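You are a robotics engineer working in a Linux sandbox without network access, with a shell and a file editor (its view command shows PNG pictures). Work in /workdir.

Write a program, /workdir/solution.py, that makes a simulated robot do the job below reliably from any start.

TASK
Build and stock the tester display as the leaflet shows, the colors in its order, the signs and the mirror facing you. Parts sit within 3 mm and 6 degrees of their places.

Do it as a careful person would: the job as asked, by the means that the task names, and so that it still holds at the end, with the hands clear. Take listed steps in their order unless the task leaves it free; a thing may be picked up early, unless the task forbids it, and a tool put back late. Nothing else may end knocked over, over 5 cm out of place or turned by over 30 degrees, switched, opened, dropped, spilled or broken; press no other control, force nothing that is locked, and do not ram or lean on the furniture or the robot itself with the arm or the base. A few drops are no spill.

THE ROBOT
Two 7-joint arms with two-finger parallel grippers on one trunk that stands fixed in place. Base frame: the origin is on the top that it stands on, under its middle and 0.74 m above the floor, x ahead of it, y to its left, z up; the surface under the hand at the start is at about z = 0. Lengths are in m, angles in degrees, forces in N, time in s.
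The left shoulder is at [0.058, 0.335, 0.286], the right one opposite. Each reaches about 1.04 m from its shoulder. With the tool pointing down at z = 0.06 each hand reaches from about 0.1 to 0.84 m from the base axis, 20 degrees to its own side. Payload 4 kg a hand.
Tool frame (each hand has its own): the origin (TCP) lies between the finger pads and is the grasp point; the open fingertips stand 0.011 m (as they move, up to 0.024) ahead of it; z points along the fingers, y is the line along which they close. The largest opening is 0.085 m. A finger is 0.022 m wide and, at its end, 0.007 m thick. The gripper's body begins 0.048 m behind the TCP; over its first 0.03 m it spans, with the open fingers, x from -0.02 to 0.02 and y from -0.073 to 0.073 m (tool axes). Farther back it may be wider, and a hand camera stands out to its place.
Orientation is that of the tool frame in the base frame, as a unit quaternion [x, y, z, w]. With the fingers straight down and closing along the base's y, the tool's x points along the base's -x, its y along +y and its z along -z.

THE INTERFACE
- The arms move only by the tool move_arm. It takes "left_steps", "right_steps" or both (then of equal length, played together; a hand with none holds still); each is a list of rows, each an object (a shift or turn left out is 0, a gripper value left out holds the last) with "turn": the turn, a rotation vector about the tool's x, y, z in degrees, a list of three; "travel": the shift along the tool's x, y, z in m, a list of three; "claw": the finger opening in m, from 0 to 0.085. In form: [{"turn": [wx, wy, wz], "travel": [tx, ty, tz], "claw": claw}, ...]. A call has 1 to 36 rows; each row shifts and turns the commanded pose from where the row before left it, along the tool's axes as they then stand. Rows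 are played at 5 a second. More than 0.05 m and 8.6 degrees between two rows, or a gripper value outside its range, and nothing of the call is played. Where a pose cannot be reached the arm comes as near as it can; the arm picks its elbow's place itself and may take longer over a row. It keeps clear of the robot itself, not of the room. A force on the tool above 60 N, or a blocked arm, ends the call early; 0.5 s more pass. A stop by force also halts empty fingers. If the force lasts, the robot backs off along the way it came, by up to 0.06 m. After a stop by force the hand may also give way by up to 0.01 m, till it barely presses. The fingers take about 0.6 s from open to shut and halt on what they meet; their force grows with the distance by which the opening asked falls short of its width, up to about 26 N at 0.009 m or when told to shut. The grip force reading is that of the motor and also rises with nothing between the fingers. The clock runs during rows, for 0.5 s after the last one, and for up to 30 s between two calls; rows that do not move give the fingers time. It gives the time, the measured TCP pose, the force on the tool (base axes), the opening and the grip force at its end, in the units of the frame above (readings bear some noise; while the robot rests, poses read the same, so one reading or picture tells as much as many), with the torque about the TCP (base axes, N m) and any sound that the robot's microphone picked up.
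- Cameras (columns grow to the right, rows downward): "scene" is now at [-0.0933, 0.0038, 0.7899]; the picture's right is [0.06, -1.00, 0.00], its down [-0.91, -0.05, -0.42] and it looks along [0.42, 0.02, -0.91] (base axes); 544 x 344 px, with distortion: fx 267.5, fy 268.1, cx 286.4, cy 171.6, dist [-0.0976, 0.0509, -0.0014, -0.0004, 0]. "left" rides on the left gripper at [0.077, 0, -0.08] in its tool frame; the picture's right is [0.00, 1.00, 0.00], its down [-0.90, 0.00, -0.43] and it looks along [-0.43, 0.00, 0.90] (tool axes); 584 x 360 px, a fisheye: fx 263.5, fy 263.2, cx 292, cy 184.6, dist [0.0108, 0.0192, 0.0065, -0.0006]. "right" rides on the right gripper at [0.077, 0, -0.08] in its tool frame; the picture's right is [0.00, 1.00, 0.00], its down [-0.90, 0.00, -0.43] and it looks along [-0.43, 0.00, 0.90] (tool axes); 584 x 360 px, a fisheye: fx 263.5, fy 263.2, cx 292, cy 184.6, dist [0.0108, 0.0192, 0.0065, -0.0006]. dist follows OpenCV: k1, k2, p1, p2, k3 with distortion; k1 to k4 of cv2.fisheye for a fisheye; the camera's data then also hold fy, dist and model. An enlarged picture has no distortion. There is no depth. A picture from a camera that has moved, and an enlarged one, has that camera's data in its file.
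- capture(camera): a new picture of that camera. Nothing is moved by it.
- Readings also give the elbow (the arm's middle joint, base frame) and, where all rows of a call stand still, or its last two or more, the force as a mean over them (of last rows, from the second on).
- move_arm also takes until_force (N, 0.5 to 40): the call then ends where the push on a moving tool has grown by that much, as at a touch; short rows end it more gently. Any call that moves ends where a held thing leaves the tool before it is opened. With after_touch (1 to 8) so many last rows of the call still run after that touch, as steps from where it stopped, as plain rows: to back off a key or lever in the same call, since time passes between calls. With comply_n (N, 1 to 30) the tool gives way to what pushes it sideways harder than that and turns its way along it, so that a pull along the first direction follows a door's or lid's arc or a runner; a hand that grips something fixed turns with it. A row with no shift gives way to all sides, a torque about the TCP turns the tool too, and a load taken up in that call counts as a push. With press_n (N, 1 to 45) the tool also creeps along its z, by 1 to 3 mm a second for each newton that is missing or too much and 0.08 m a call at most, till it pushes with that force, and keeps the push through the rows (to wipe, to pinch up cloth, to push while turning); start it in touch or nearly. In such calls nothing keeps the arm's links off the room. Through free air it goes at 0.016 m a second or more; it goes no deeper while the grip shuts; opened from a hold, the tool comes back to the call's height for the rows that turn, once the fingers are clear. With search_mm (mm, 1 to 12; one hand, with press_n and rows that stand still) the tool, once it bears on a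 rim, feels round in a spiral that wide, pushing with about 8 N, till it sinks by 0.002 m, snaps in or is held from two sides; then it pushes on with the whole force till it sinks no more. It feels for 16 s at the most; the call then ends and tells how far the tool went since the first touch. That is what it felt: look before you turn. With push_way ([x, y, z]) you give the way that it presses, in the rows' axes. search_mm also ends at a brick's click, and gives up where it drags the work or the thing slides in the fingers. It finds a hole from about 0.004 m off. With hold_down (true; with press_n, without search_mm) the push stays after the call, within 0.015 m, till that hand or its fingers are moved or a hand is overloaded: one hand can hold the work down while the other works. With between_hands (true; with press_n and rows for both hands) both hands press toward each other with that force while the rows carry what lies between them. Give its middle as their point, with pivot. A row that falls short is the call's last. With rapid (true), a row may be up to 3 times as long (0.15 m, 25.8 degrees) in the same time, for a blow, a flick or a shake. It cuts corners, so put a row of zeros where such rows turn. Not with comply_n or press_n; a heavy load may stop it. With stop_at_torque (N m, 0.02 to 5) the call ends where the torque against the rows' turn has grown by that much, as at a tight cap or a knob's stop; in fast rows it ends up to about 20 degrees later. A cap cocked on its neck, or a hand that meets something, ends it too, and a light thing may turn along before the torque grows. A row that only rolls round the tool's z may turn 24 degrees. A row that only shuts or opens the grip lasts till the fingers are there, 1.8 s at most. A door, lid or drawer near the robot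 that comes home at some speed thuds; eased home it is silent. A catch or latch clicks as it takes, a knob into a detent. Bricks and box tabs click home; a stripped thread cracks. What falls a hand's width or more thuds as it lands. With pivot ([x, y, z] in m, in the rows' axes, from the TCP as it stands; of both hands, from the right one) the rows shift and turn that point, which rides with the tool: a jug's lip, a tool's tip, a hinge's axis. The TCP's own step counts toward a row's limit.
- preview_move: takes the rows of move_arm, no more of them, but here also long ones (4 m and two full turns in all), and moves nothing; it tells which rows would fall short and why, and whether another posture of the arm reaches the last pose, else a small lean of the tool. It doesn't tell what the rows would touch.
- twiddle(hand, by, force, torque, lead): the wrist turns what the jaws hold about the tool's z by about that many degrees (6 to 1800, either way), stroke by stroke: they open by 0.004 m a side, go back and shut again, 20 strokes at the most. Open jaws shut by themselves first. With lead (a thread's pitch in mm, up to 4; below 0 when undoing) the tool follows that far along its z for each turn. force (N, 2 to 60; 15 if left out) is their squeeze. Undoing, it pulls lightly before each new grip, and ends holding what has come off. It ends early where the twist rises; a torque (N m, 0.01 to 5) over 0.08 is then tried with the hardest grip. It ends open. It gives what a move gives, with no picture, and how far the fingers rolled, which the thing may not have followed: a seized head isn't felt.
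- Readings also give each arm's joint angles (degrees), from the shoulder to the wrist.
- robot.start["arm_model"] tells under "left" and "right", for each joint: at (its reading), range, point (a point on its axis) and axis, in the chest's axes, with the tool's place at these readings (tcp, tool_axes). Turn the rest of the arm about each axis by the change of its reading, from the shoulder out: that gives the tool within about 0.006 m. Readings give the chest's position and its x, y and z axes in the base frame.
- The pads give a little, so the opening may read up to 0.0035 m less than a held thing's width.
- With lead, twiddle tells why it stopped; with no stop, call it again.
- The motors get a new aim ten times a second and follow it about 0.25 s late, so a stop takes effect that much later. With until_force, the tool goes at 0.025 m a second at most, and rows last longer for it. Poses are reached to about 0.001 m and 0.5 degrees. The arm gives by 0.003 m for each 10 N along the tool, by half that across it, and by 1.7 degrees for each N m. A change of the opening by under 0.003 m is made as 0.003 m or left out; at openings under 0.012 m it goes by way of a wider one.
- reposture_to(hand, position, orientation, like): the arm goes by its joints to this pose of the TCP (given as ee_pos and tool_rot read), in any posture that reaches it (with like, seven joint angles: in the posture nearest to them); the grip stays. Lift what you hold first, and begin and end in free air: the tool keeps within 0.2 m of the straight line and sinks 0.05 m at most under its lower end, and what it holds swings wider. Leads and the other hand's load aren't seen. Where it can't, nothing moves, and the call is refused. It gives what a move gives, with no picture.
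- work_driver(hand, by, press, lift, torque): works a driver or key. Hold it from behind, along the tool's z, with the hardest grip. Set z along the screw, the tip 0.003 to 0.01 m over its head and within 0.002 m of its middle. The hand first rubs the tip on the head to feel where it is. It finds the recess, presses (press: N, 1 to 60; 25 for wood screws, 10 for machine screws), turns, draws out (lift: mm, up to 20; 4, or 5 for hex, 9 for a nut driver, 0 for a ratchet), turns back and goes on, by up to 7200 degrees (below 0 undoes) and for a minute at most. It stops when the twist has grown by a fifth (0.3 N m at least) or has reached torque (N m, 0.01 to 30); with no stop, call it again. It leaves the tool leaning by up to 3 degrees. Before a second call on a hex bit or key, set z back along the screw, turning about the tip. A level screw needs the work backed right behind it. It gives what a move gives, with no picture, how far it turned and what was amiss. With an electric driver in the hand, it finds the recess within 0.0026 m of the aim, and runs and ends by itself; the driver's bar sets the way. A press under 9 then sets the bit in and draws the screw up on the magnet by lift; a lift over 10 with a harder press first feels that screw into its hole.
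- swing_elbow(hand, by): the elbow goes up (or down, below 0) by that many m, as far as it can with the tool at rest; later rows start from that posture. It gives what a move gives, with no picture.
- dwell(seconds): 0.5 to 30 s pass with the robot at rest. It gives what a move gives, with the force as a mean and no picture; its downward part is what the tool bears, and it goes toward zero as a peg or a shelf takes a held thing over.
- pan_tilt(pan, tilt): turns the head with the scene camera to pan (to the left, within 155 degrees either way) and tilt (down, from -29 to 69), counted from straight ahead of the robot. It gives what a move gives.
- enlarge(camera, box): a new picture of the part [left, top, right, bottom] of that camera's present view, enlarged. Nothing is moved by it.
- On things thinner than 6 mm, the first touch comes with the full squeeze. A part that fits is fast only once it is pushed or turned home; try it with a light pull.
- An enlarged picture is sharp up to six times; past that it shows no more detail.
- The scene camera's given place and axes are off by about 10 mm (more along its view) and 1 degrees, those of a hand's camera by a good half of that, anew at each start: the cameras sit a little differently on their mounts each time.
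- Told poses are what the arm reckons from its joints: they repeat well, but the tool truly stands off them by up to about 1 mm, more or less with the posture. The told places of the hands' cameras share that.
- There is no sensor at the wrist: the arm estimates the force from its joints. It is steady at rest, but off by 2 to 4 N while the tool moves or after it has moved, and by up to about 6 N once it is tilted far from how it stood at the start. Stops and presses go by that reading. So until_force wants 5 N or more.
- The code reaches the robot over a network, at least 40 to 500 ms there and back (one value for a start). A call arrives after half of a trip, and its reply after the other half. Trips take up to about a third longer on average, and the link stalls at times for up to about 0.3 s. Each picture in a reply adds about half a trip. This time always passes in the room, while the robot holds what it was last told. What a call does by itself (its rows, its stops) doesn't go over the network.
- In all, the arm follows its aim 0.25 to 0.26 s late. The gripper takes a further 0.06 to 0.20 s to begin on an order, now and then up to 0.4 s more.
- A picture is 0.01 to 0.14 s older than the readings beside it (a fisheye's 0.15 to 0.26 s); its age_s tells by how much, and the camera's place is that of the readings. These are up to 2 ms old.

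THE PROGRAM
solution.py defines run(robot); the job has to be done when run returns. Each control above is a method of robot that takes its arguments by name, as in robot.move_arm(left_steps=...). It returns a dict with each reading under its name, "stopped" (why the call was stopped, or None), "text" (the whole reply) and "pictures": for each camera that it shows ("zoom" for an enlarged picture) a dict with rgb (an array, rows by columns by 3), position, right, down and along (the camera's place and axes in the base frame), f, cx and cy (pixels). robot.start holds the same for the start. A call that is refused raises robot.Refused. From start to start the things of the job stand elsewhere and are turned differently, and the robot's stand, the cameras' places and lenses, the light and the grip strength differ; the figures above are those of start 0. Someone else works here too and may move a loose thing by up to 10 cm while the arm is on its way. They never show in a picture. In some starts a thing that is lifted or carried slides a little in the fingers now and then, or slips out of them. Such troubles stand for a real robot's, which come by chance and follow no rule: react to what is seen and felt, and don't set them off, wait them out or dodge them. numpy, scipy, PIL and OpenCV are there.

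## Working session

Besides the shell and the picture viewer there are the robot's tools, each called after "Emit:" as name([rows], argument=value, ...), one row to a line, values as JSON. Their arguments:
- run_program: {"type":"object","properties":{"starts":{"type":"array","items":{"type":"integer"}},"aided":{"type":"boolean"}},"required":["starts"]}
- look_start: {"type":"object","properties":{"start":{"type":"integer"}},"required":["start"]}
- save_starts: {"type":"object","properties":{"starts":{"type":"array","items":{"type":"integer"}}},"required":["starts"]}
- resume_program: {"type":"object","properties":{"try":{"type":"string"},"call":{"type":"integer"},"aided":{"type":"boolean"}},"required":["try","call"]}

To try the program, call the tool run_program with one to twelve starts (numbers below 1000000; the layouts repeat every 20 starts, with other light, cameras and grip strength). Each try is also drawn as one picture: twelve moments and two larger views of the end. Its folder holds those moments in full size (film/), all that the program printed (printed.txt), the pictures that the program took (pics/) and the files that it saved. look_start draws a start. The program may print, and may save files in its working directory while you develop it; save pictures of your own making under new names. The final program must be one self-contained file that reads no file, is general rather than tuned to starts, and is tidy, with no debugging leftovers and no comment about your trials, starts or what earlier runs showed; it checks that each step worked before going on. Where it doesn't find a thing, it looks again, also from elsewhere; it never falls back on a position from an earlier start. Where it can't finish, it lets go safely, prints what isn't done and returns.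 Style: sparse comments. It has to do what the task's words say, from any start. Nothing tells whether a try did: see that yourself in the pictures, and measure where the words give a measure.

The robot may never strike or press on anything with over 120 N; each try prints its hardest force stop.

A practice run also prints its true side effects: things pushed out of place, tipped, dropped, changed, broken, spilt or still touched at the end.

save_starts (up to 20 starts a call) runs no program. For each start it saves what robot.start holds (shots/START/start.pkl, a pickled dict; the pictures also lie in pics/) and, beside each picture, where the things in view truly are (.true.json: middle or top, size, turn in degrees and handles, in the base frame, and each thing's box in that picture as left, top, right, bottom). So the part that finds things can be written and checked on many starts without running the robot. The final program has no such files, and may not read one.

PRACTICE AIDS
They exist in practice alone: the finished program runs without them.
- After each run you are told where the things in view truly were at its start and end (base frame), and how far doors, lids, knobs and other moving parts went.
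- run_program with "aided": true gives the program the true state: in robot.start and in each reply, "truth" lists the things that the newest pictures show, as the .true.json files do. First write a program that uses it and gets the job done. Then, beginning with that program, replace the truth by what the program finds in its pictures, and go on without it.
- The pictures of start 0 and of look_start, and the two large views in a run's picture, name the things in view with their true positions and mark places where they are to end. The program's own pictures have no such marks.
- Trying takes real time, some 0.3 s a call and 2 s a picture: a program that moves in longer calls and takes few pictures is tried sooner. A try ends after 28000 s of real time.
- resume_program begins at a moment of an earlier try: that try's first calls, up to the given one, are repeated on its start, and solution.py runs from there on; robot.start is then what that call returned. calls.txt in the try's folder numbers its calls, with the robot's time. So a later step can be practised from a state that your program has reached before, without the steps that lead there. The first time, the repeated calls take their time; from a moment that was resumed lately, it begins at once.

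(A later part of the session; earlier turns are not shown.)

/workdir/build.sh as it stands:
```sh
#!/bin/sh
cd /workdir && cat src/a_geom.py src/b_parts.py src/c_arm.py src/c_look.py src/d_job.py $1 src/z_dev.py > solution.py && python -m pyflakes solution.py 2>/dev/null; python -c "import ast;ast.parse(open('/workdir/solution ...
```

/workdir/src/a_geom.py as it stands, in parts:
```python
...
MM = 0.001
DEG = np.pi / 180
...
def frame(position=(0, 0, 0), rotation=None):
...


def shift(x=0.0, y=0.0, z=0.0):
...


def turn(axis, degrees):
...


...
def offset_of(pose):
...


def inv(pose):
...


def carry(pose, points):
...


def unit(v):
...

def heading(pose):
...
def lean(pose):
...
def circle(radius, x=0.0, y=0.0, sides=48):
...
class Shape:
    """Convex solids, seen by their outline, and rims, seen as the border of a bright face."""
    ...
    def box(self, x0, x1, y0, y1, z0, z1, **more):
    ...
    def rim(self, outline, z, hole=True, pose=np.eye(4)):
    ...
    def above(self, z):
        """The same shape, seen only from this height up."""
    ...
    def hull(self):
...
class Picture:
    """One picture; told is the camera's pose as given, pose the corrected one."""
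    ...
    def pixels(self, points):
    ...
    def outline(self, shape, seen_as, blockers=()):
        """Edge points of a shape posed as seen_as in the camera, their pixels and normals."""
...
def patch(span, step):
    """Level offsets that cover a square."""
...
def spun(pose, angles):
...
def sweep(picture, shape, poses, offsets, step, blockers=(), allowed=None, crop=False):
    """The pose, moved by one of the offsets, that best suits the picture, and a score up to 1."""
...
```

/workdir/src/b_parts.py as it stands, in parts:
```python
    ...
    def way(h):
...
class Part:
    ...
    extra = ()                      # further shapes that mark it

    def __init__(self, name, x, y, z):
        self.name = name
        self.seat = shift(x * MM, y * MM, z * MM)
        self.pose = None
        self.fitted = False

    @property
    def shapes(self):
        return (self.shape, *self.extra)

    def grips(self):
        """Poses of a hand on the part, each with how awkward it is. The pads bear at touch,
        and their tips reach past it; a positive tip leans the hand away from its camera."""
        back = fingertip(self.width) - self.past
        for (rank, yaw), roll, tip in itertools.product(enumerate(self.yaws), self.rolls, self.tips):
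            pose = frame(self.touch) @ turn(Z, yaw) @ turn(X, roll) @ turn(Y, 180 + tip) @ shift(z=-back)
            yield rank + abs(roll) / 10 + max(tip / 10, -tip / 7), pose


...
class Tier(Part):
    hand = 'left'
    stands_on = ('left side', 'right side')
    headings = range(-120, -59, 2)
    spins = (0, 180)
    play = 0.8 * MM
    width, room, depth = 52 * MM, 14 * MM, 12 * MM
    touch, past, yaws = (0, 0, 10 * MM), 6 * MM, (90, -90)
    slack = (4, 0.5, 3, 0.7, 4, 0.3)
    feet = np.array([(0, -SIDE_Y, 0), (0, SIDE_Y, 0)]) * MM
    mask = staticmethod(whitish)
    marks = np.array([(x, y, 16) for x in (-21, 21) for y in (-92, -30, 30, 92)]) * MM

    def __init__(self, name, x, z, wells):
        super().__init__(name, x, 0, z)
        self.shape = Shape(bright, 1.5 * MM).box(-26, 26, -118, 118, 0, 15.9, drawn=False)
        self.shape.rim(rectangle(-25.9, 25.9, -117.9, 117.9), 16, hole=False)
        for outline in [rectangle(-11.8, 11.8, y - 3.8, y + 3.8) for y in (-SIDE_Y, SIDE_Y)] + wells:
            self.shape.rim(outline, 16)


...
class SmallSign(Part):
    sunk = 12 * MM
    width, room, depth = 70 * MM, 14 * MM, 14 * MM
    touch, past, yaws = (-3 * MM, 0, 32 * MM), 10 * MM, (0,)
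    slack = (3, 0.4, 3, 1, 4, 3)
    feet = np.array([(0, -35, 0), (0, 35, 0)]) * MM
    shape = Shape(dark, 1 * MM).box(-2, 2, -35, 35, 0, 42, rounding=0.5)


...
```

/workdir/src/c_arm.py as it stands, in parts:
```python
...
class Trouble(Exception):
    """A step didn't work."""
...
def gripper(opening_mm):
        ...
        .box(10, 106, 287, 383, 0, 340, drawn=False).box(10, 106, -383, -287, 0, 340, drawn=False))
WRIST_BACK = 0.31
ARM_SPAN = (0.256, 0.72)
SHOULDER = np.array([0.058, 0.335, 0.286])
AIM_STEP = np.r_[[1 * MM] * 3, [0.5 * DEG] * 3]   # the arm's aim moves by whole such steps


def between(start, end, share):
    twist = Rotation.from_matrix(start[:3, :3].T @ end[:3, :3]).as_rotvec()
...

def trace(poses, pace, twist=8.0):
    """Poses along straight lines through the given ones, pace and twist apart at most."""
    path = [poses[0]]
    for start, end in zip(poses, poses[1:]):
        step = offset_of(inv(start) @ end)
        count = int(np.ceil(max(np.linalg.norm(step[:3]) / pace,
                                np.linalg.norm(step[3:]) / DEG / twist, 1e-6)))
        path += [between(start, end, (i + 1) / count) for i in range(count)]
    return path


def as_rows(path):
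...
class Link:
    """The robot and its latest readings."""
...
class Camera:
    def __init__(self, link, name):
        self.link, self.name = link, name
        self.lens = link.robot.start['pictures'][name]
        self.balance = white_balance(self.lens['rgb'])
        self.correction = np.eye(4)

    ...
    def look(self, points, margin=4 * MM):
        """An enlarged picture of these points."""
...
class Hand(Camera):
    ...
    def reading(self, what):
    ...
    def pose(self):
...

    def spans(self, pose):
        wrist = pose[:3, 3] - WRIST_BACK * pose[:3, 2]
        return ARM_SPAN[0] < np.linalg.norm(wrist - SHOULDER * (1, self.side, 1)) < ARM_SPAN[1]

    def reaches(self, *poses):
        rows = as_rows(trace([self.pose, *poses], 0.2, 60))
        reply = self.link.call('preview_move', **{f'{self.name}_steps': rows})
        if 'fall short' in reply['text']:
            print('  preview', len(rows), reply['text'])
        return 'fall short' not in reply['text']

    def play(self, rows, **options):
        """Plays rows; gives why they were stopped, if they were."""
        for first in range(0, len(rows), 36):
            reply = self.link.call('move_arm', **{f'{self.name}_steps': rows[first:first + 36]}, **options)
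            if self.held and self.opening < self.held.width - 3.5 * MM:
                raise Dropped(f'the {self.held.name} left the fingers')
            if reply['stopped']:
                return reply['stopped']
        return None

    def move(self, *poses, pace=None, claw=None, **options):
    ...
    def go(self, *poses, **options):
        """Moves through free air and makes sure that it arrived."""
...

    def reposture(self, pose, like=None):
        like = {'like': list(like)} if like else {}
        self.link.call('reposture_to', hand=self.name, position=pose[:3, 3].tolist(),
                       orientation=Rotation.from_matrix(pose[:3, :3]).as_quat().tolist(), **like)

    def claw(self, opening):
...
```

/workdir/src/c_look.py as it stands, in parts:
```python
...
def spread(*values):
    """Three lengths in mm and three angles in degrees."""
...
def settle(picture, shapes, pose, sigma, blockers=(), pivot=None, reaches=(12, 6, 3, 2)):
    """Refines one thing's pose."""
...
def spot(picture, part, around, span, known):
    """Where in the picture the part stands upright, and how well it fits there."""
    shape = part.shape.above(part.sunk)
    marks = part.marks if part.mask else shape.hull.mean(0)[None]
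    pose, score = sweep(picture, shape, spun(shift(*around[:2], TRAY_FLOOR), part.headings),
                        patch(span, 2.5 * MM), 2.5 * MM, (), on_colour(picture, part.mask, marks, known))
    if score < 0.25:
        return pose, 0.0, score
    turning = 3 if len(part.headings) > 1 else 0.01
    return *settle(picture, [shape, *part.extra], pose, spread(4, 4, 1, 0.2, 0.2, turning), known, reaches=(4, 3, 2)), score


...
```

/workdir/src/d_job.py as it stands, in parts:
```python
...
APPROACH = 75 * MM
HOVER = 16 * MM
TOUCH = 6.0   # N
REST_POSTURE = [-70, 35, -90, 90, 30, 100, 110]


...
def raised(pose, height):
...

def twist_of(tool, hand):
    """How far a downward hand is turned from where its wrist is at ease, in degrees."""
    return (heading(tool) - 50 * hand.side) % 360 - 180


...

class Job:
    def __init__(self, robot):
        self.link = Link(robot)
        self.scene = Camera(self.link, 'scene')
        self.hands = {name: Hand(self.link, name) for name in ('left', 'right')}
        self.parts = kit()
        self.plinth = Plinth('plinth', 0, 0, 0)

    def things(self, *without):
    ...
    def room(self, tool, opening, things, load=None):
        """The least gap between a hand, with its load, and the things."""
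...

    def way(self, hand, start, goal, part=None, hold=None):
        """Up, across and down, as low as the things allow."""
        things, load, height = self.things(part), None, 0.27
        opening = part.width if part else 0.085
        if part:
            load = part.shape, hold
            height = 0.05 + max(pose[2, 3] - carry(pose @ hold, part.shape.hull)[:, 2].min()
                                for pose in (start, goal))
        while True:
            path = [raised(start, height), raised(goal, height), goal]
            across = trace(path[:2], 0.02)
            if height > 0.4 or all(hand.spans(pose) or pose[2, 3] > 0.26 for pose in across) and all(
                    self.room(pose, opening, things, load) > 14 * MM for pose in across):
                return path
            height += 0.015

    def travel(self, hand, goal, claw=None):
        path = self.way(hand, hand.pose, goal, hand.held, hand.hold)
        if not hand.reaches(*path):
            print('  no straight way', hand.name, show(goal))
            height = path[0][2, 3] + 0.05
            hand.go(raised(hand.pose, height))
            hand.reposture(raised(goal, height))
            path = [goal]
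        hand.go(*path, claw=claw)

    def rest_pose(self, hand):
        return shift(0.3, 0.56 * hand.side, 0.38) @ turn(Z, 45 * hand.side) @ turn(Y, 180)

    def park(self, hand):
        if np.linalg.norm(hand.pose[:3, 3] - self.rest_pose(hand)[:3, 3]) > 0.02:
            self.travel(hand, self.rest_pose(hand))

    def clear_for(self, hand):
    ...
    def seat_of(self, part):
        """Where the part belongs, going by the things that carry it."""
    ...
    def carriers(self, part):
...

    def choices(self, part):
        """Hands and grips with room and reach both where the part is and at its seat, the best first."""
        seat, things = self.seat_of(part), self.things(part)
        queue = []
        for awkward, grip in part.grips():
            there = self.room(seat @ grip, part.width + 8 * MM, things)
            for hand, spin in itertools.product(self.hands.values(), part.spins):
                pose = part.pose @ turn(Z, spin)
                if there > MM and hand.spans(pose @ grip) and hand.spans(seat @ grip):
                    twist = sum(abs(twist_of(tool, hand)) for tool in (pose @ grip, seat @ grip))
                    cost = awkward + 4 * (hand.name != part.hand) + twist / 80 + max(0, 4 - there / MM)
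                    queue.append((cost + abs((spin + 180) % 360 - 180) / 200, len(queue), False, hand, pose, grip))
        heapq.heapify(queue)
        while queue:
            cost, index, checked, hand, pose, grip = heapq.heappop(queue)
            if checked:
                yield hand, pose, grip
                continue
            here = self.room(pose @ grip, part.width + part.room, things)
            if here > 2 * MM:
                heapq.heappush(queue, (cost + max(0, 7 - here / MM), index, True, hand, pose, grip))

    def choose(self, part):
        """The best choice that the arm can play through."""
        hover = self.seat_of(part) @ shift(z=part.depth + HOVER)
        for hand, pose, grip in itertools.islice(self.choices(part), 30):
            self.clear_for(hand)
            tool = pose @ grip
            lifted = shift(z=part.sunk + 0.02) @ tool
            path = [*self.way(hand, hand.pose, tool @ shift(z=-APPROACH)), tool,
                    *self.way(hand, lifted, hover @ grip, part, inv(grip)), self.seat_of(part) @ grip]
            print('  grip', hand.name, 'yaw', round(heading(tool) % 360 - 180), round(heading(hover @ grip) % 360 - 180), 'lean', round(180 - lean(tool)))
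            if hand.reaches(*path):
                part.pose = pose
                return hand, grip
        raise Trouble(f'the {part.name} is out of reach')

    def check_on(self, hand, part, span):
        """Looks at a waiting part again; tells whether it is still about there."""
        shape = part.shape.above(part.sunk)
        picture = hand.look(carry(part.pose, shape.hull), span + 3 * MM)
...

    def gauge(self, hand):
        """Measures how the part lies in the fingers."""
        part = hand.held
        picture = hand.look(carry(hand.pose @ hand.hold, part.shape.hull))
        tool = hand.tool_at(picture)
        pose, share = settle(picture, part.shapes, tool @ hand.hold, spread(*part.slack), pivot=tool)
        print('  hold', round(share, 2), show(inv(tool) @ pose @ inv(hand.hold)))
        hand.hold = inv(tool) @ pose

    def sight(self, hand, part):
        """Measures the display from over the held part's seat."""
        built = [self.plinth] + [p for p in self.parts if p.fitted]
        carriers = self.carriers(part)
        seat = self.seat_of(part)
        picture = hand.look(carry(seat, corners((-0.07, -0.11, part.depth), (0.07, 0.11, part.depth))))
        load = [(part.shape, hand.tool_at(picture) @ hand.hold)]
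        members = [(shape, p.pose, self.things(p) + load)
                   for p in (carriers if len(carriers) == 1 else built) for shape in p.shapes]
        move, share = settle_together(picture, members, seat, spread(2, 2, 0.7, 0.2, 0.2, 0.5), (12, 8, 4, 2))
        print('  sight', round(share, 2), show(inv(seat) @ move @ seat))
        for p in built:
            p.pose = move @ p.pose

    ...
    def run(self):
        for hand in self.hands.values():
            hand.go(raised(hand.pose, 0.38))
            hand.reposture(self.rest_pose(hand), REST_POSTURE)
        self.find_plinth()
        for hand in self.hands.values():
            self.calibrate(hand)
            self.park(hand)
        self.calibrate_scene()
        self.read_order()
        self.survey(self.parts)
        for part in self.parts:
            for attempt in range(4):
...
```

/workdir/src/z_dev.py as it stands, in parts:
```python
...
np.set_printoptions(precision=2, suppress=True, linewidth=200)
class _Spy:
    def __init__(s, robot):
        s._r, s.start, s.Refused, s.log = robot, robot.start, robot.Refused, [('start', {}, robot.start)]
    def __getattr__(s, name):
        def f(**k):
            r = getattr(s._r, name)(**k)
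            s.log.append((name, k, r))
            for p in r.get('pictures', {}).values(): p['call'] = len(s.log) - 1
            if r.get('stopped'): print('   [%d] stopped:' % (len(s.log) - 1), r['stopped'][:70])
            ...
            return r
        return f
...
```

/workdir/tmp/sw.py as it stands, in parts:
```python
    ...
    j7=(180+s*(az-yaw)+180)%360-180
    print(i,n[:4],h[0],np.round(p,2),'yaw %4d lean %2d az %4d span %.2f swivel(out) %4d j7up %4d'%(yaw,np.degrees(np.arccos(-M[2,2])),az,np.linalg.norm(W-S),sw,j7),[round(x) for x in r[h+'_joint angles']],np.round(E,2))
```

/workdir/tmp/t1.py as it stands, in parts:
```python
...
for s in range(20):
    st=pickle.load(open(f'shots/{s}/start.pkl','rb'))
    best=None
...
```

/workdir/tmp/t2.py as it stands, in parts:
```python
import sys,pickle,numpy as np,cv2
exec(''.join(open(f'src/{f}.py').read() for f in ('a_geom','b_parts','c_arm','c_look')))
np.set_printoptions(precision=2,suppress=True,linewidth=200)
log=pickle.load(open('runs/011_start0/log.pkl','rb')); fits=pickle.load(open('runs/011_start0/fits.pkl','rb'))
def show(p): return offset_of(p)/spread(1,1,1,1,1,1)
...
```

View /workdir/tmp/a.png

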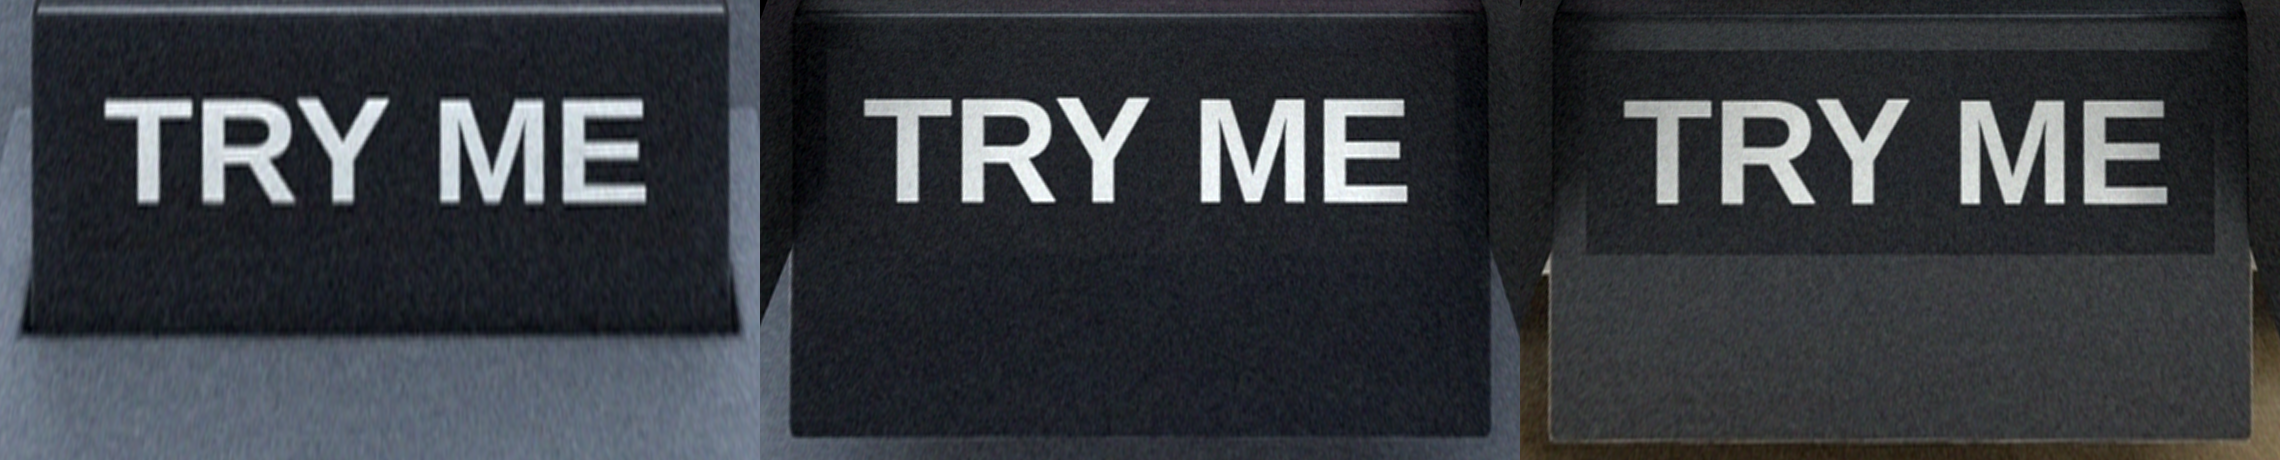

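```bash
cd /workdir && cp -r src src_v2 && python - <<'E'
import re
def sub(path, old, new, count=1):
    s=open(path).read()
    assert old in s, (path, old)
    open(path,'w').write(s.replace(old,new,count))
b='src/b_parts.py'
sub(b,'''    @property
    def shapes(self):
        return (self.shape, *self.extra)
''','''    @property
    def shapes(self):
        return (self.shape, *self.extra)

    @property
    def showing(self):
        """The shapes that show while it stands in a holder, the most telling one first."""
        return (self.shape.above(self.sunk), *self.extra)
''')
sub(b,'''    shape = Shape(dark, 1 * MM).box(-2, 2, -35, 35, 0, 42, rounding=0.5)
''','''    shape = Shape(dark, 1.5 * MM).box(-2, 2, -35, 35, 0, 42, rounding=0.5)
    face = frame((-2 * MM, 0, 0), np.c_[-Y, Z, -X])
    letter_t = np.array([(-27.5, 34), (-27.5, 32.4), (-24.35, 32.4), (-24.35, 23.9),
                         (-22.25, 23.9), (-22.25, 32.4), (-19, 32.4), (-19, 34)])
    letter_e = np.array([(18.4, 34), (18.4, 23.9), (26.5, 23.9), (26.5, 25.5), (20.55, 25.5), (20.55, 28.2),
                         (25.8, 28.2), (25.8, 29.85), (20.55, 29.85), (20.55, 32.4), (26.2, 32.4), (26.2, 34)])
    extra = (Shape(bright, 0.7 * MM).box(-1.9, 2, -35, 35, 0, 42, drawn=False)
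             .rim(letter_t, 0, False, face).rim(letter_e, 0, False, face),)

    @property
    def showing(self):
        return super().showing[::-1]
''')
sub(b,"touch, past, yaws = (0, 0, 10 * MM), 6 * MM, (90, -90)","touch, past, yaws = (0, 0, 10 * MM), 7 * MM, (90, -90)")
c='src/c_arm.py'
sub(c,'''WRIST_BACK = 0.31
ARM_SPAN = (0.256, 0.72)
SHOULDER = np.array([0.058, 0.335, 0.286])
''','''SHOULDER = np.array([0.058, 0.335, 0.286])
UPPER_ARM, FOREARM, WRIST_BACK = 0.421, 0.314, 0.31
ELBOW_OUT = 30 * DEG
JOINT_LIMITS = np.array([168, 120, 168, 142, 168, 112, 168])
''')
sub(c,'''    def spans(self, pose):
        wrist = pose[:3, 3] - WRIST_BACK * pose[:3, 2]
        return ARM_SPAN[0] < np.linalg.norm(wrist - SHOULDER * (1, self.side, 1)) < ARM_SPAN[1]

    def reaches(self, *poses):
        rows = as_rows(trace([self.pose, *poses], 0.2, 60))
        reply = self.link.call('preview_move', **{f'{self.name}_steps': rows})
        if 'fall short' in reply['text']:
            print('  preview', len(rows), reply['text'])
''','''    def posture(self, pose):
        """The joint angles at a pose with the elbow up and somewhat out."""
        x, z, tcp = pose[:3, [0, 2, 3]].T * (1, self.side, 1)
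        wrist = tcp - WRIST_BACK * z - SHOULDER
        span, line = np.linalg.norm(wrist), unit(wrist)
        along = np.clip((UPPER_ARM ** 2 - FOREARM ** 2 + span ** 2) / (2 * span * UPPER_ARM), -1, 1)
        up = unit(Z - line[2] * line)
        out = np.cos(ELBOW_OUT) * up + np.sin(ELBOW_OUT) * np.cross(up, line)
        upper = along * line + np.sqrt(1 - along ** 2) * out
        links = np.array([Z, upper, unit(wrist - UPPER_ARM * upper), z])
        hinges = np.vstack([Y, unit(np.cross(links[:-1], links[1:])), np.cross(x, z)])
        joints = np.zeros(7)
        joints[1::2] = np.arccos(np.clip((links[:-1] * links[1:]).sum(1), -1, 1))
        joints[0::2] = np.arctan2((np.cross(hinges[:-1], hinges[1:]) * links).sum(1),
                                  (hinges[:-1] * hinges[1:]).sum(1))
        return joints * (-1, 1, 1, 1, 1, 1, 1) / DEG

    def strain(self, pose):
        """How near a pose brings the arm to its limits; infinite beyond them."""
        joints = self.posture(pose)
        if (np.abs(joints) > JOINT_LIMITS).any() or joints[3] < 20:
            return np.inf
        return max(0, abs(joints[6]) - 120) / 20 + max(0, 25 - joints[5]) / 10 + max(0, 35 - joints[3]) / 10

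    @property
    def awry(self):
        return np.abs(self.reading('joint angles') - self.posture(self.pose)).max() > 40

    def across(self, start, goal):
        """Poses from start to goal that turn the way round which the wrist allows."""
        shares = np.linspace(0, 1, 9)
        short = [between(start, goal, share) for share in shares]
        roll = np.array([self.posture(pose)[6] for pose in short])
        unwind = self.side * (np.unwrap(roll, period=360)[-1] - roll[-1])
        return [spun(pose, [unwind * share])[0] for pose, share in zip(short, shares)]

    def reaches(self, *poses):
        rows = as_rows(trace([self.pose, *poses], 0.3, 60))
        reply = self.link.call('preview_move', **{f'{self.name}_steps': rows})
        if 'fall short' in reply['text']: note('  preview', len(rows), reply['text'])
''')
sub(c,'''            if reply['stopped']:
                return reply['stopped']
''','''            if reply['stopped'] or 'leant on' in reply['text']:
                return reply['stopped'] or 'it leant on something'
''')
sub(c,'''    def reposture(self, pose, like=None):
        like = {'like': list(like)} if like else {}
        self.link.call('reposture_to', hand=self.name, position=pose[:3, 3].tolist(),
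                       orientation=Rotation.from_matrix(pose[:3, :3]).as_quat().tolist(), **like)
''','''    def reposture(self, pose):
        self.link.call('reposture_to', hand=self.name, position=pose[:3, 3].tolist(),
                       orientation=Rotation.from_matrix(pose[:3, :3]).as_quat().tolist(),
                       like=self.posture(pose).tolist())
''')
sub(c,'''def trace(poses, pace, twist=8.0):
    """Poses along straight lines through the given ones, pace and twist apart at most."""
    path = [poses[0]]
    for start, end in zip(poses, poses[1:]):
        step = offset_of(inv(start) @ end)
''','''def trace(poses, pace, twist=8.0):
    """Poses along straight lines through the given ones, pace and twist apart at most."""
    path = [poses[0]]
    for start, end in zip(poses, poses[1:]):
        step = offset_of(inv(start) @ end)
''')
l='src/c_look.py'
sub(l,'''    shape = part.shape.above(part.sunk)
    marks = part.marks if part.mask else shape.hull.mean(0)[None]
''','''    shape = part.showing[0]
    marks = part.marks if part.mask else shape.hull.mean(0)[None]
''')
sub(l,"settle(picture, [shape, *part.extra], pose, spread(4, 4, 1, 0.2, 0.2, turning)","settle(picture, part.showing, pose, spread(4, 4, 1, 0.2, 0.2, turning)")
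E
cat > tmp/t3.py <<'E'
import sys,pickle,numpy as np,cv2
exec(''.join(open(f'src/{f}.py').read() for f in ('a_geom','b_parts','c_arm','c_look')))
np.set_printoptions(precision=2,suppress=True,linewidth=200)
class R: pass
for s,sw in ((0,41),(0,16)):
    r=R(); r.start=pickle.load(open(f'shots/{s}/start.pkl','rb'))
    L=Link(r); ELBOW_OUT=sw*DEG
    for n in ('left','right'):
        h=Hand(L,n); print(n,sw,h.posture(h.pose),h.reading('joint angles'))
ELBOW_OUT=30*DEG
h=Hand(L,'left')
for p,yaw in (((.34,.46,.32),45),((.34,.46,.32),60),((.38,.44,.32),60),((.25,.4,.03),180),((.25,.4,.03),0),((.2,.2,.07),90),((.22,.3,.07),90),((.19,.21,.07),90)):
    T=shift(*p)@turn(Z,yaw)@turn(Y,180); print(p,yaw,h.posture(T),h.strain(T))
log=pickle.load(open('runs/011_start0/log.pkl','rb')); fits=pickle.load(open('runs/011_start0/fits.pkl','rb'))
def show(p): return offset_of(p)/spread(1,1,1,1,1,1)
sg=SmallSign('s',0,0,0)
f=[f for f in fits if f['call']==41][0]
pic=Picture(log[41][2]['pictures']['zoom'],f['correction'])
p,sh,sc=spot(pic,sg,(.38,-.18),.09,[]); print(show(p),sh,sc)
for call in (344,346,348):
    f=[f for f in fits if f['call']==call][0]
    pic=Picture(log[call][2]['pictures']['zoom'],f['correction']); pic.blockers=[(gripper(84),f['tool'][0])]
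    p,sc=sweep(pic,sg.showing[0],spun(p,np.arange(-4,4.1,1)),patch(.006,MM),MM,crop=True)
    p,sh=settle(pic,sg.showing,p,spread(2,2,.7,*sg.wobble),reaches=(8,4,3,2)); print(call,show(p),sh,sc)
E
python tmp/t3.py; python -c "import numpy,scipy;print(numpy.__version__,scipy.__version__)"
```

```text
left 41 [-27.61  33.76 -72.06  82.91  32.07  86.06 136.48] [-26.5  34.6 -70.   82.   32.5  85.5 137.6]
right 41 [-27.99  29.3  -82.7   86.94  29.13  89.05 125.85] [-11.9  16.7 -46.4  86.5  12.2  81.9 145.1]
left 16 [-10.11  22.36 -35.71  82.91  13.13  78.8  153.92] [-26.5  34.6 -70.   82.   32.5  85.5 137.6]
right 16 [-12.19  16.04 -47.58  86.94  11.94  82.16 144.11] [-11.9  16.7 -46.4  86.5  12.2  81.9 145.1]
(0.34, 0.46, 0.32) 45 [-101.03   19.8   -99.78  103.64   19.79   80.45  132.23] 0.6114481197221948
(0.34, 0.46, 0.32) 60 [-101.03   19.8   -99.78  103.64   19.79   80.45  117.23] 0.0
(0.38, 0.44, 0.32) 60 [-84.21  20.54 -88.61  99.31  20.82  80.79 112.22] 0.0
(0.25, 0.4, 0.03) 180 [-53.88  38.65 -50.67 151.27  86.65  28.95 -75.92] inf
(0.25, 0.4, 0.03) 0 [-53.88  38.65 -50.67 151.27  86.65  28.95 104.08] inf
(0.2, 0.2, 0.07) 90 [ -2.62  30.2  -63.66 149.85  61.85  30.75 -25.67] inf
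(0.22, 0.3, 0.07) 90 [-34.81  28.48 -65.79 154.96  65.86  28.46  -1.08] inf
(0.19, 0.21, 0.07) 90 [ -3.24  29.42 -64.71 152.24  63.64  29.71 -28.58] inf
[ 388.84 -123.94    3.72   -0.     -0.01    0.18] 0.6651162790697674 0.3586845912022312
344 [ 393.53 -124.57    2.21   -0.02   -0.03   -0.06] 0.9815668202764977 0.7083022357620026
346 [ 393.74 -124.86    2.11    0.     -0.15   -0.01] 0.9907834101382489 0.806001108014167
348 [ 394.04 -124.65    2.46    0.04   -0.21    0.05] 0.9907834101382489 0.8148611806546054
2.3.5 1.16.1
```

```bash
cd /workdir && cat >> tmp/t3.py <<'E'
f=[f for f in fits if f['call']==41][0]
pic=Picture(log[41][2]['pictures']['zoom'],f['correction'])
print(pic.rgb.shape,pic.data['f'])
ims=[]
for pose in (shift(.3888,-.1239,.0037),shift(.393,-.125,.004)):
    at0=pic.pixels(carry(pose,sg.shape.hull)).mean(0); x0,y0=np.int32(at0)-(50,40)
    im=cv2.resize(np.uint8(np.clip(pic.rgb[y0:y0+80,x0:x0+100]*1.5,0,255)),None,fx=9,fy=9,interpolation=cv2.INTER_CUBIC)
    for s in sg.shapes:
        for u,v in pic.outline(s,inv(pic.pose)@pose)[1]: cv2.circle(im,(int((u-x0+.5)*9),int((v-y0+.5)*9)),2,(0,255,0),-1)
    ims.append(im)
cv2.imwrite('tmp/a.png',np.hstack(ims)[:,:,::-1])
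E
python tmp/t3.py | tail -1
```

```text
(346, 544, 3) 709.9
```

View /workdir/tmp/a.png

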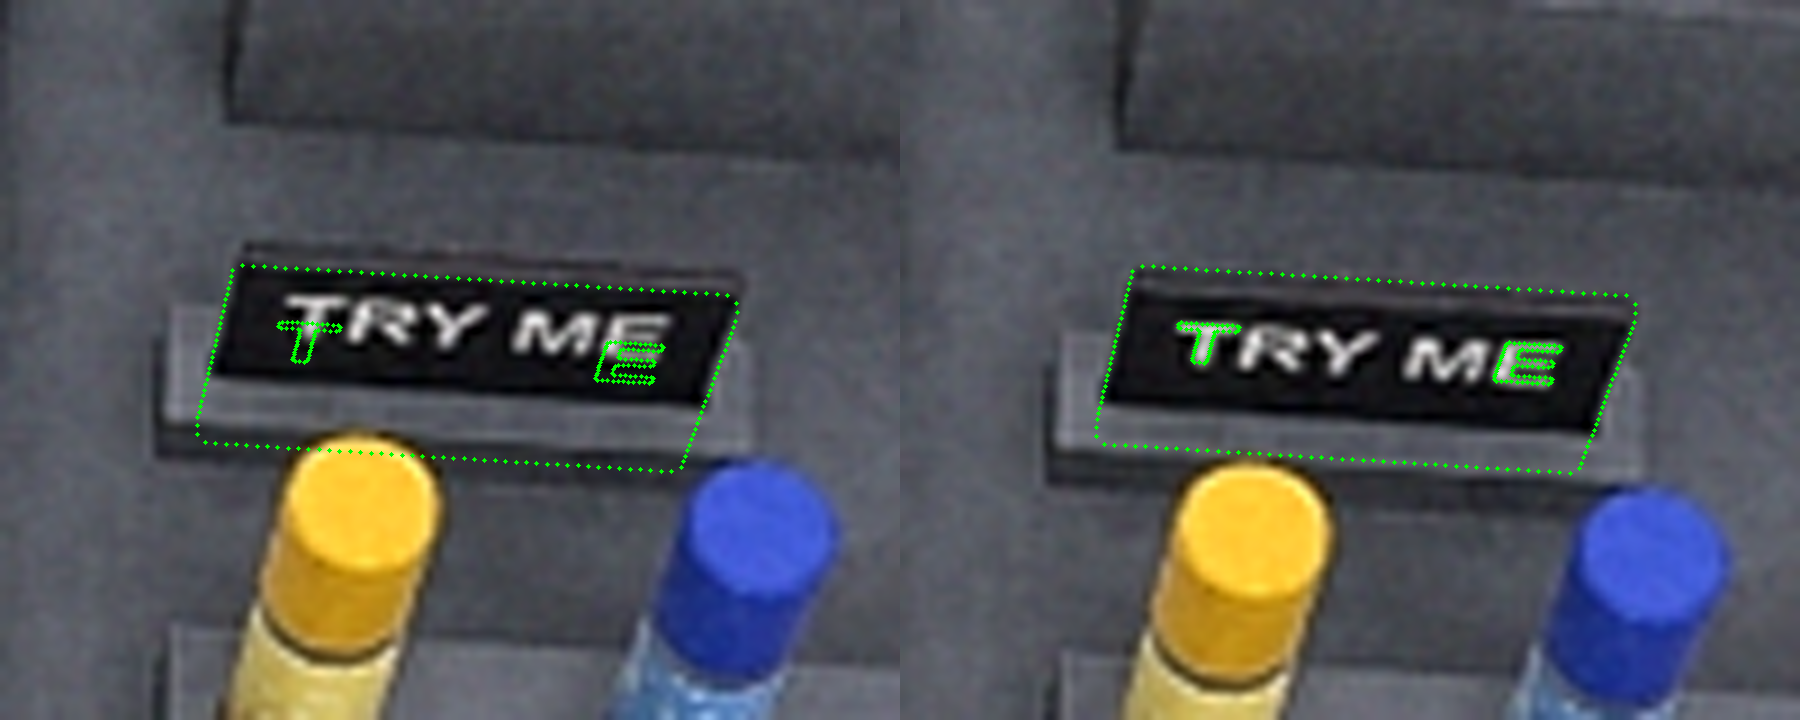

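```bash
cd /workdir && python - <<'E'
import pickle
log=pickle.load(open('runs/011_start0/log.pkl','rb'))
for i in (0,41,343,344,346,348,349,350,351,353,354,355,362):
    r=log[i][2]
    t=r.get('truth')
    if t is None: print(i,None); continue
    th=t if isinstance(t,list) else t.get('things',t)
    print(i,log[i][0],[ (x['centre'],x.get('size'),x.get('foot_top_z'),x.get('tilt'),x.get('yaw')) for x in th if x['name']=='small sign'], r.get('right_ee_pos'), r.get('right_grip_width'))
E
```

```text
0 start [([0.393, -0.125, 0.025], [0.07, 0.004, 0.042], [0.004, 0.046], 0, -90.0)] [0.4244, -0.1772, 0.3383] 0.0853
41 enlarge [([0.393, -0.125, 0.025], [0.07, 0.004, 0.042], [0.004, 0.046], 0, -90.0)] None None
343 move_arm [([0.393, -0.125, 0.025], [0.07, 0.004, 0.042], [0.004, 0.046], 0, -90.0)] [0.3847, -0.1241, 0.1175] 0.0847
344 enlarge [([0.393, -0.125, 0.025], [0.07, 0.004, 0.042], [0.004, 0.046], 0, -90.0)] None None
346 enlarge [([0.393, -0.125, 0.025], [0.07, 0.004, 0.042], [0.004, 0.046], 0, -90.0)] None None
348 enlarge [([0.393, -0.125, 0.025], [0.07, 0.004, 0.042], [0.004, 0.046], 0, -90.0)] None None
349 move_arm [([0.393, -0.124, 0.025], [0.07, 0.004, 0.042], [0.004, 0.046], 0, -90.0)] [0.3881, -0.1243, 0.0406] 0.0699
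350 move_arm [([0.393, -0.124, 0.057], [0.07, 0.004, 0.042], [0.036, 0.078], 0, -90.0)] [0.3878, -0.1237, 0.0723] 0.0699
351 enlarge [([0.393, -0.124, 0.057], [0.07, 0.004, 0.042], [0.036, 0.078], 0, -90.0)] None None
353 move_arm [([0.272, 0.111, 0.06], [0.07, 0.004, 0.042], [0.039, 0.081], 1, -91.0)] [0.2666, 0.1113, 0.0754] 0.0699
354 enlarge [([0.272, 0.111, 0.06], [0.07, 0.004, 0.042], [0.039, 0.081], 1, -91.0)] None None
355 enlarge [([0.272, 0.111, 0.06], [0.07, 0.004, 0.042], [0.039, 0.081], 1, -91.0)] None None
362 move_arm [([0.273, 0.112, 0.043], [0.07, 0.004, 0.042], [0.022, 0.064], 0, -90.0)] [0.2679, 0.112, 0.0586] 0.0699
```

```bash
cd /workdir && python - <<'E'
def sub(path, old, new, count=1):
    s=open(path).read()
    assert old in s, (path, old)
    open(path,'w').write(s.replace(old,new,count))
b='src/b_parts.py'
s=open(b).read()
i=s.index("    shape = Shape(dark, 1.5 * MM).box(-2, 2, -35, 35"); j=s.index("    @property\n    def showing(self):\n        return super()")
s=s[:i]+'''    shape = Shape(dark, 1.5 * MM).box(-1.9, 1.9, -34.6, 34.6, 0.2, 41.8, rounding=0.4)
    face = frame((-2 * MM, 0, 0), np.c_[-Y, Z, -X])
    letter_t = np.array([(-27.2, 33.85), (-27.2, 32.25), (-24.05, 32.25), (-24.05, 23.85),
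                         (-22, 23.85), (-22, 32.25), (-18.8, 32.25), (-18.8, 33.85)])
    letter_e = np.array([(18.2, 33.85), (18.2, 23.85), (26.2, 23.85), (26.2, 25.45), (20.3, 25.45),
                         (20.3, 28.1), (25.5, 28.1), (25.5, 29.75), (20.3, 29.75), (20.3, 32.25),
                         (25.9, 32.25), (25.9, 33.85)])
    extra = (Shape(bright, 0.7 * MM).box(-1.9, 2, -35, 35, 0, 42, drawn=False)
             .rim(letter_t, 0, False, face).rim(letter_e, 0, False, face),)

'''+s[j:]
open(b,'w').write(s)
l='src/c_look.py'
sub(l,"    shape = part.showing[0]\n","    shape = part.shape.above(part.sunk)\n")

j='src/d_job.py'
s=open(j).read()
s=s.replace("print(","note(")
s=s.replace("REST_POSTURE = [-70, 35, -90, 90, 30, 100, 110]\n","")
i=s.index("def twist_of"); k=s.index("class Job:")
s=s[:i]+s[k:]
i=s.index("    def way(self"); k=s.index("    def park(self")
s=s[:i]+'''    def way(self, hand, start, goal, part=None, hold=None):
        """Up, across and down, as low as the things allow."""
        things, load, height = self.things(part), None, 0.27
        opening = part.width if part else 0.085
        if part:
            load = part.shape, hold
            height = 0.05 + max(pose[2, 3] - carry(pose @ hold, part.shape.hull)[:, 2].min()
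                                for pose in (start, goal))
        while True:
            across = hand.across(raised(start, height), raised(goal, height))
            if height > 0.4 or all((pose[2, 3] > 0.26 or hand.posture(pose)[3] < JOINT_LIMITS[3])
                                   and self.room(pose, opening, things, load) > 14 * MM
                                   for pose in trace(across, 0.02, 10)):
                return [*across, goal]
            height += 0.015

    def travel(self, hand, goal, claw=None):
        path = self.way(hand, hand.pose, goal, hand.held, hand.hold)
        if (hand.awry and not hand.held) or not hand.reaches(*path):
            note('  reposture', hand.name, hand.reading('joint angles'), show(goal))
            height = path[0][2, 3] + 0.04
            hand.go(raised(hand.pose, height))
            hand.reposture(raised(goal, height))
            path = [goal]
        hand.go(*path, claw=claw)

    def rest_pose(self, hand):
        return shift(0.36, 0.45 * hand.side, 0.32) @ turn(Z, 60 * hand.side) @ turn(Y, 180)

'''+s[k:]
i=s.index("    def choices(self"); k=s.index("    def gauge(self")
s=s[:i]+'''    def choices(self, part):
        """Hands and grips with room and reach both where the part is and at its seat, the best first."""
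        seat, things = self.seat_of(part), self.things(part)
        queue = []
        for (awkward, grip), hand in itertools.product(part.grips(), self.hands.values()):
            there = self.room(seat @ grip, part.width + 8 * MM, things)
            cost = awkward + 4 * (hand.name != part.hand) + hand.strain(seat @ grip) + max(0, 4 - there / MM)
            for spin in part.spins if there > MM and cost < np.inf else ():
                pose = part.pose @ turn(Z, spin)
                total = cost + hand.strain(pose @ grip) + abs((spin + 180) % 360 - 180) / 200
                if total < np.inf:
                    queue.append((total, len(queue), False, hand, pose, grip))
        heapq.heapify(queue)
        while queue:
            cost, index, checked, hand, pose, grip = heapq.heappop(queue)
            if checked:
                yield hand, pose, grip
                continue
            here = min(self.room(pose @ grip @ shift(z=-back), part.width + part.room, things)
                       for back in (0, APPROACH))
            if here > 2 * MM:
                heapq.heappush(queue, (cost + max(0, 7 - here / MM), index, True, hand, pose, grip))

    def choose(self, part):
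        """Brings a hand over the part, for the best grip that the arm can play through."""
        seat = self.seat_of(part)
        hover = seat @ shift(z=part.depth + HOVER)
        for hand, pose, grip in itertools.islice(self.choices(part), 12):
            tool = pose @ grip
            near, lifted = tool @ shift(z=-APPROACH), shift(z=part.sunk + 0.02) @ tool
            note('  grip', hand.name, 'yaw', round(heading(tool) % 360 - 180), round(heading(hover @ grip) % 360 - 180), 'lean', round(180 - lean(tool)), hand.posture(tool).round(), hand.posture(seat @ grip).round())
            self.clear_for(hand)
            self.travel(hand, raised(near, 0.27), claw=min(part.width + part.room, 0.085))
            if hand.reaches(near, tool, *self.way(hand, lifted, hover @ grip, part, inv(grip)), seat @ grip):
                part.pose = pose
                return hand, grip
        raise Trouble(f'the {part.name} is out of reach')

    def check_on(self, hand, part, span):
        """Looks at a waiting part again and makes sure that it is still about there."""
        picture = hand.look(carry(part.pose, part.shape.hull), span + 3 * MM)
        others = self.things(part)
        turns = (0,) if isinstance(part, Round) else np.arange(-4, 4.1, 1)
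        pose, score = sweep(picture, part.showing[0], spun(part.pose, turns), patch(span, MM), MM, others, crop=True)
        pose, share = settle(picture, part.showing, pose,
                             spread(2, 2, 0.7, *part.wobble), others, reaches=(8, 4, 3, 2))
        note('  look', round(score, 2), round(share, 2), show(pose))
        if share < 0.45:
            raise Trouble(f'the {part.name} is not where it was')
        part.pose = pose

    def pick(self, hand, part, grip):
        self.check_on(hand, part, 15 * MM)
        hand.go(part.pose @ grip @ shift(z=-APPROACH), until_force=BUMP)
        self.check_on(hand, part, 8 * MM)
        hand.go(part.pose @ grip @ shift(z=-0.03), until_force=BUMP)
        self.check_on(hand, part, 4 * MM)
        hand.go(part.pose @ grip, pace=5 * MM, until_force=BUMP)
        hand.claw(0)
        note('  width', hand.opening / MM, hand.reading('joint angles'))
        if not -3.5 * MM < hand.opening - part.width < 3 * MM:
            hand.claw(part.width + part.room)
            raise Trouble(f'the fingers missed the {part.name}')
        hold = inv(hand.pose) @ part.pose
        hand.held, hand.hold, part.pose = part, hold, None
        hand.go(shift(z=part.sunk + 0.02) @ hand.pose, pace=8 * MM)
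        self.gauge(hand)

'''+s[k:]
s=s.replace("TOUCH = 6.0   # N\n","TOUCH, BUMP = 6.0, 9.0   # N\n")
s=s.replace('''            hand.go(raised(hand.pose, 0.38))
            hand.reposture(self.rest_pose(hand), REST_POSTURE)
''','''            x, y, _ = hand.pose[:3, 3]
            hand.move(frame((min(x, 0.4), y, 0.32), hand.pose[:3, :3]))
        for hand in self.hands.values():
            hand.reposture(self.rest_pose(hand))
''')
s=s.replace("for p in (carriers if len(carriers) == 1 else built)","for p in (carriers if isinstance(carriers[0], Tier) else built)")
open(j,'w').write(s)
sub('src/z_dev.py',"class _Spy:","note = print\ndef show(pose):\n    return offset_of(pose) / spread(1, 1, 1, 1, 1, 1)\nclass _Spy:")
sub('src/z_dev.py',"            snd =","            if 'leant' in r['text']: print('   [%d] LEANT' % (len(s.log) - 1))\n            snd =")
E
./build.sh
```

```text
(no output)
```

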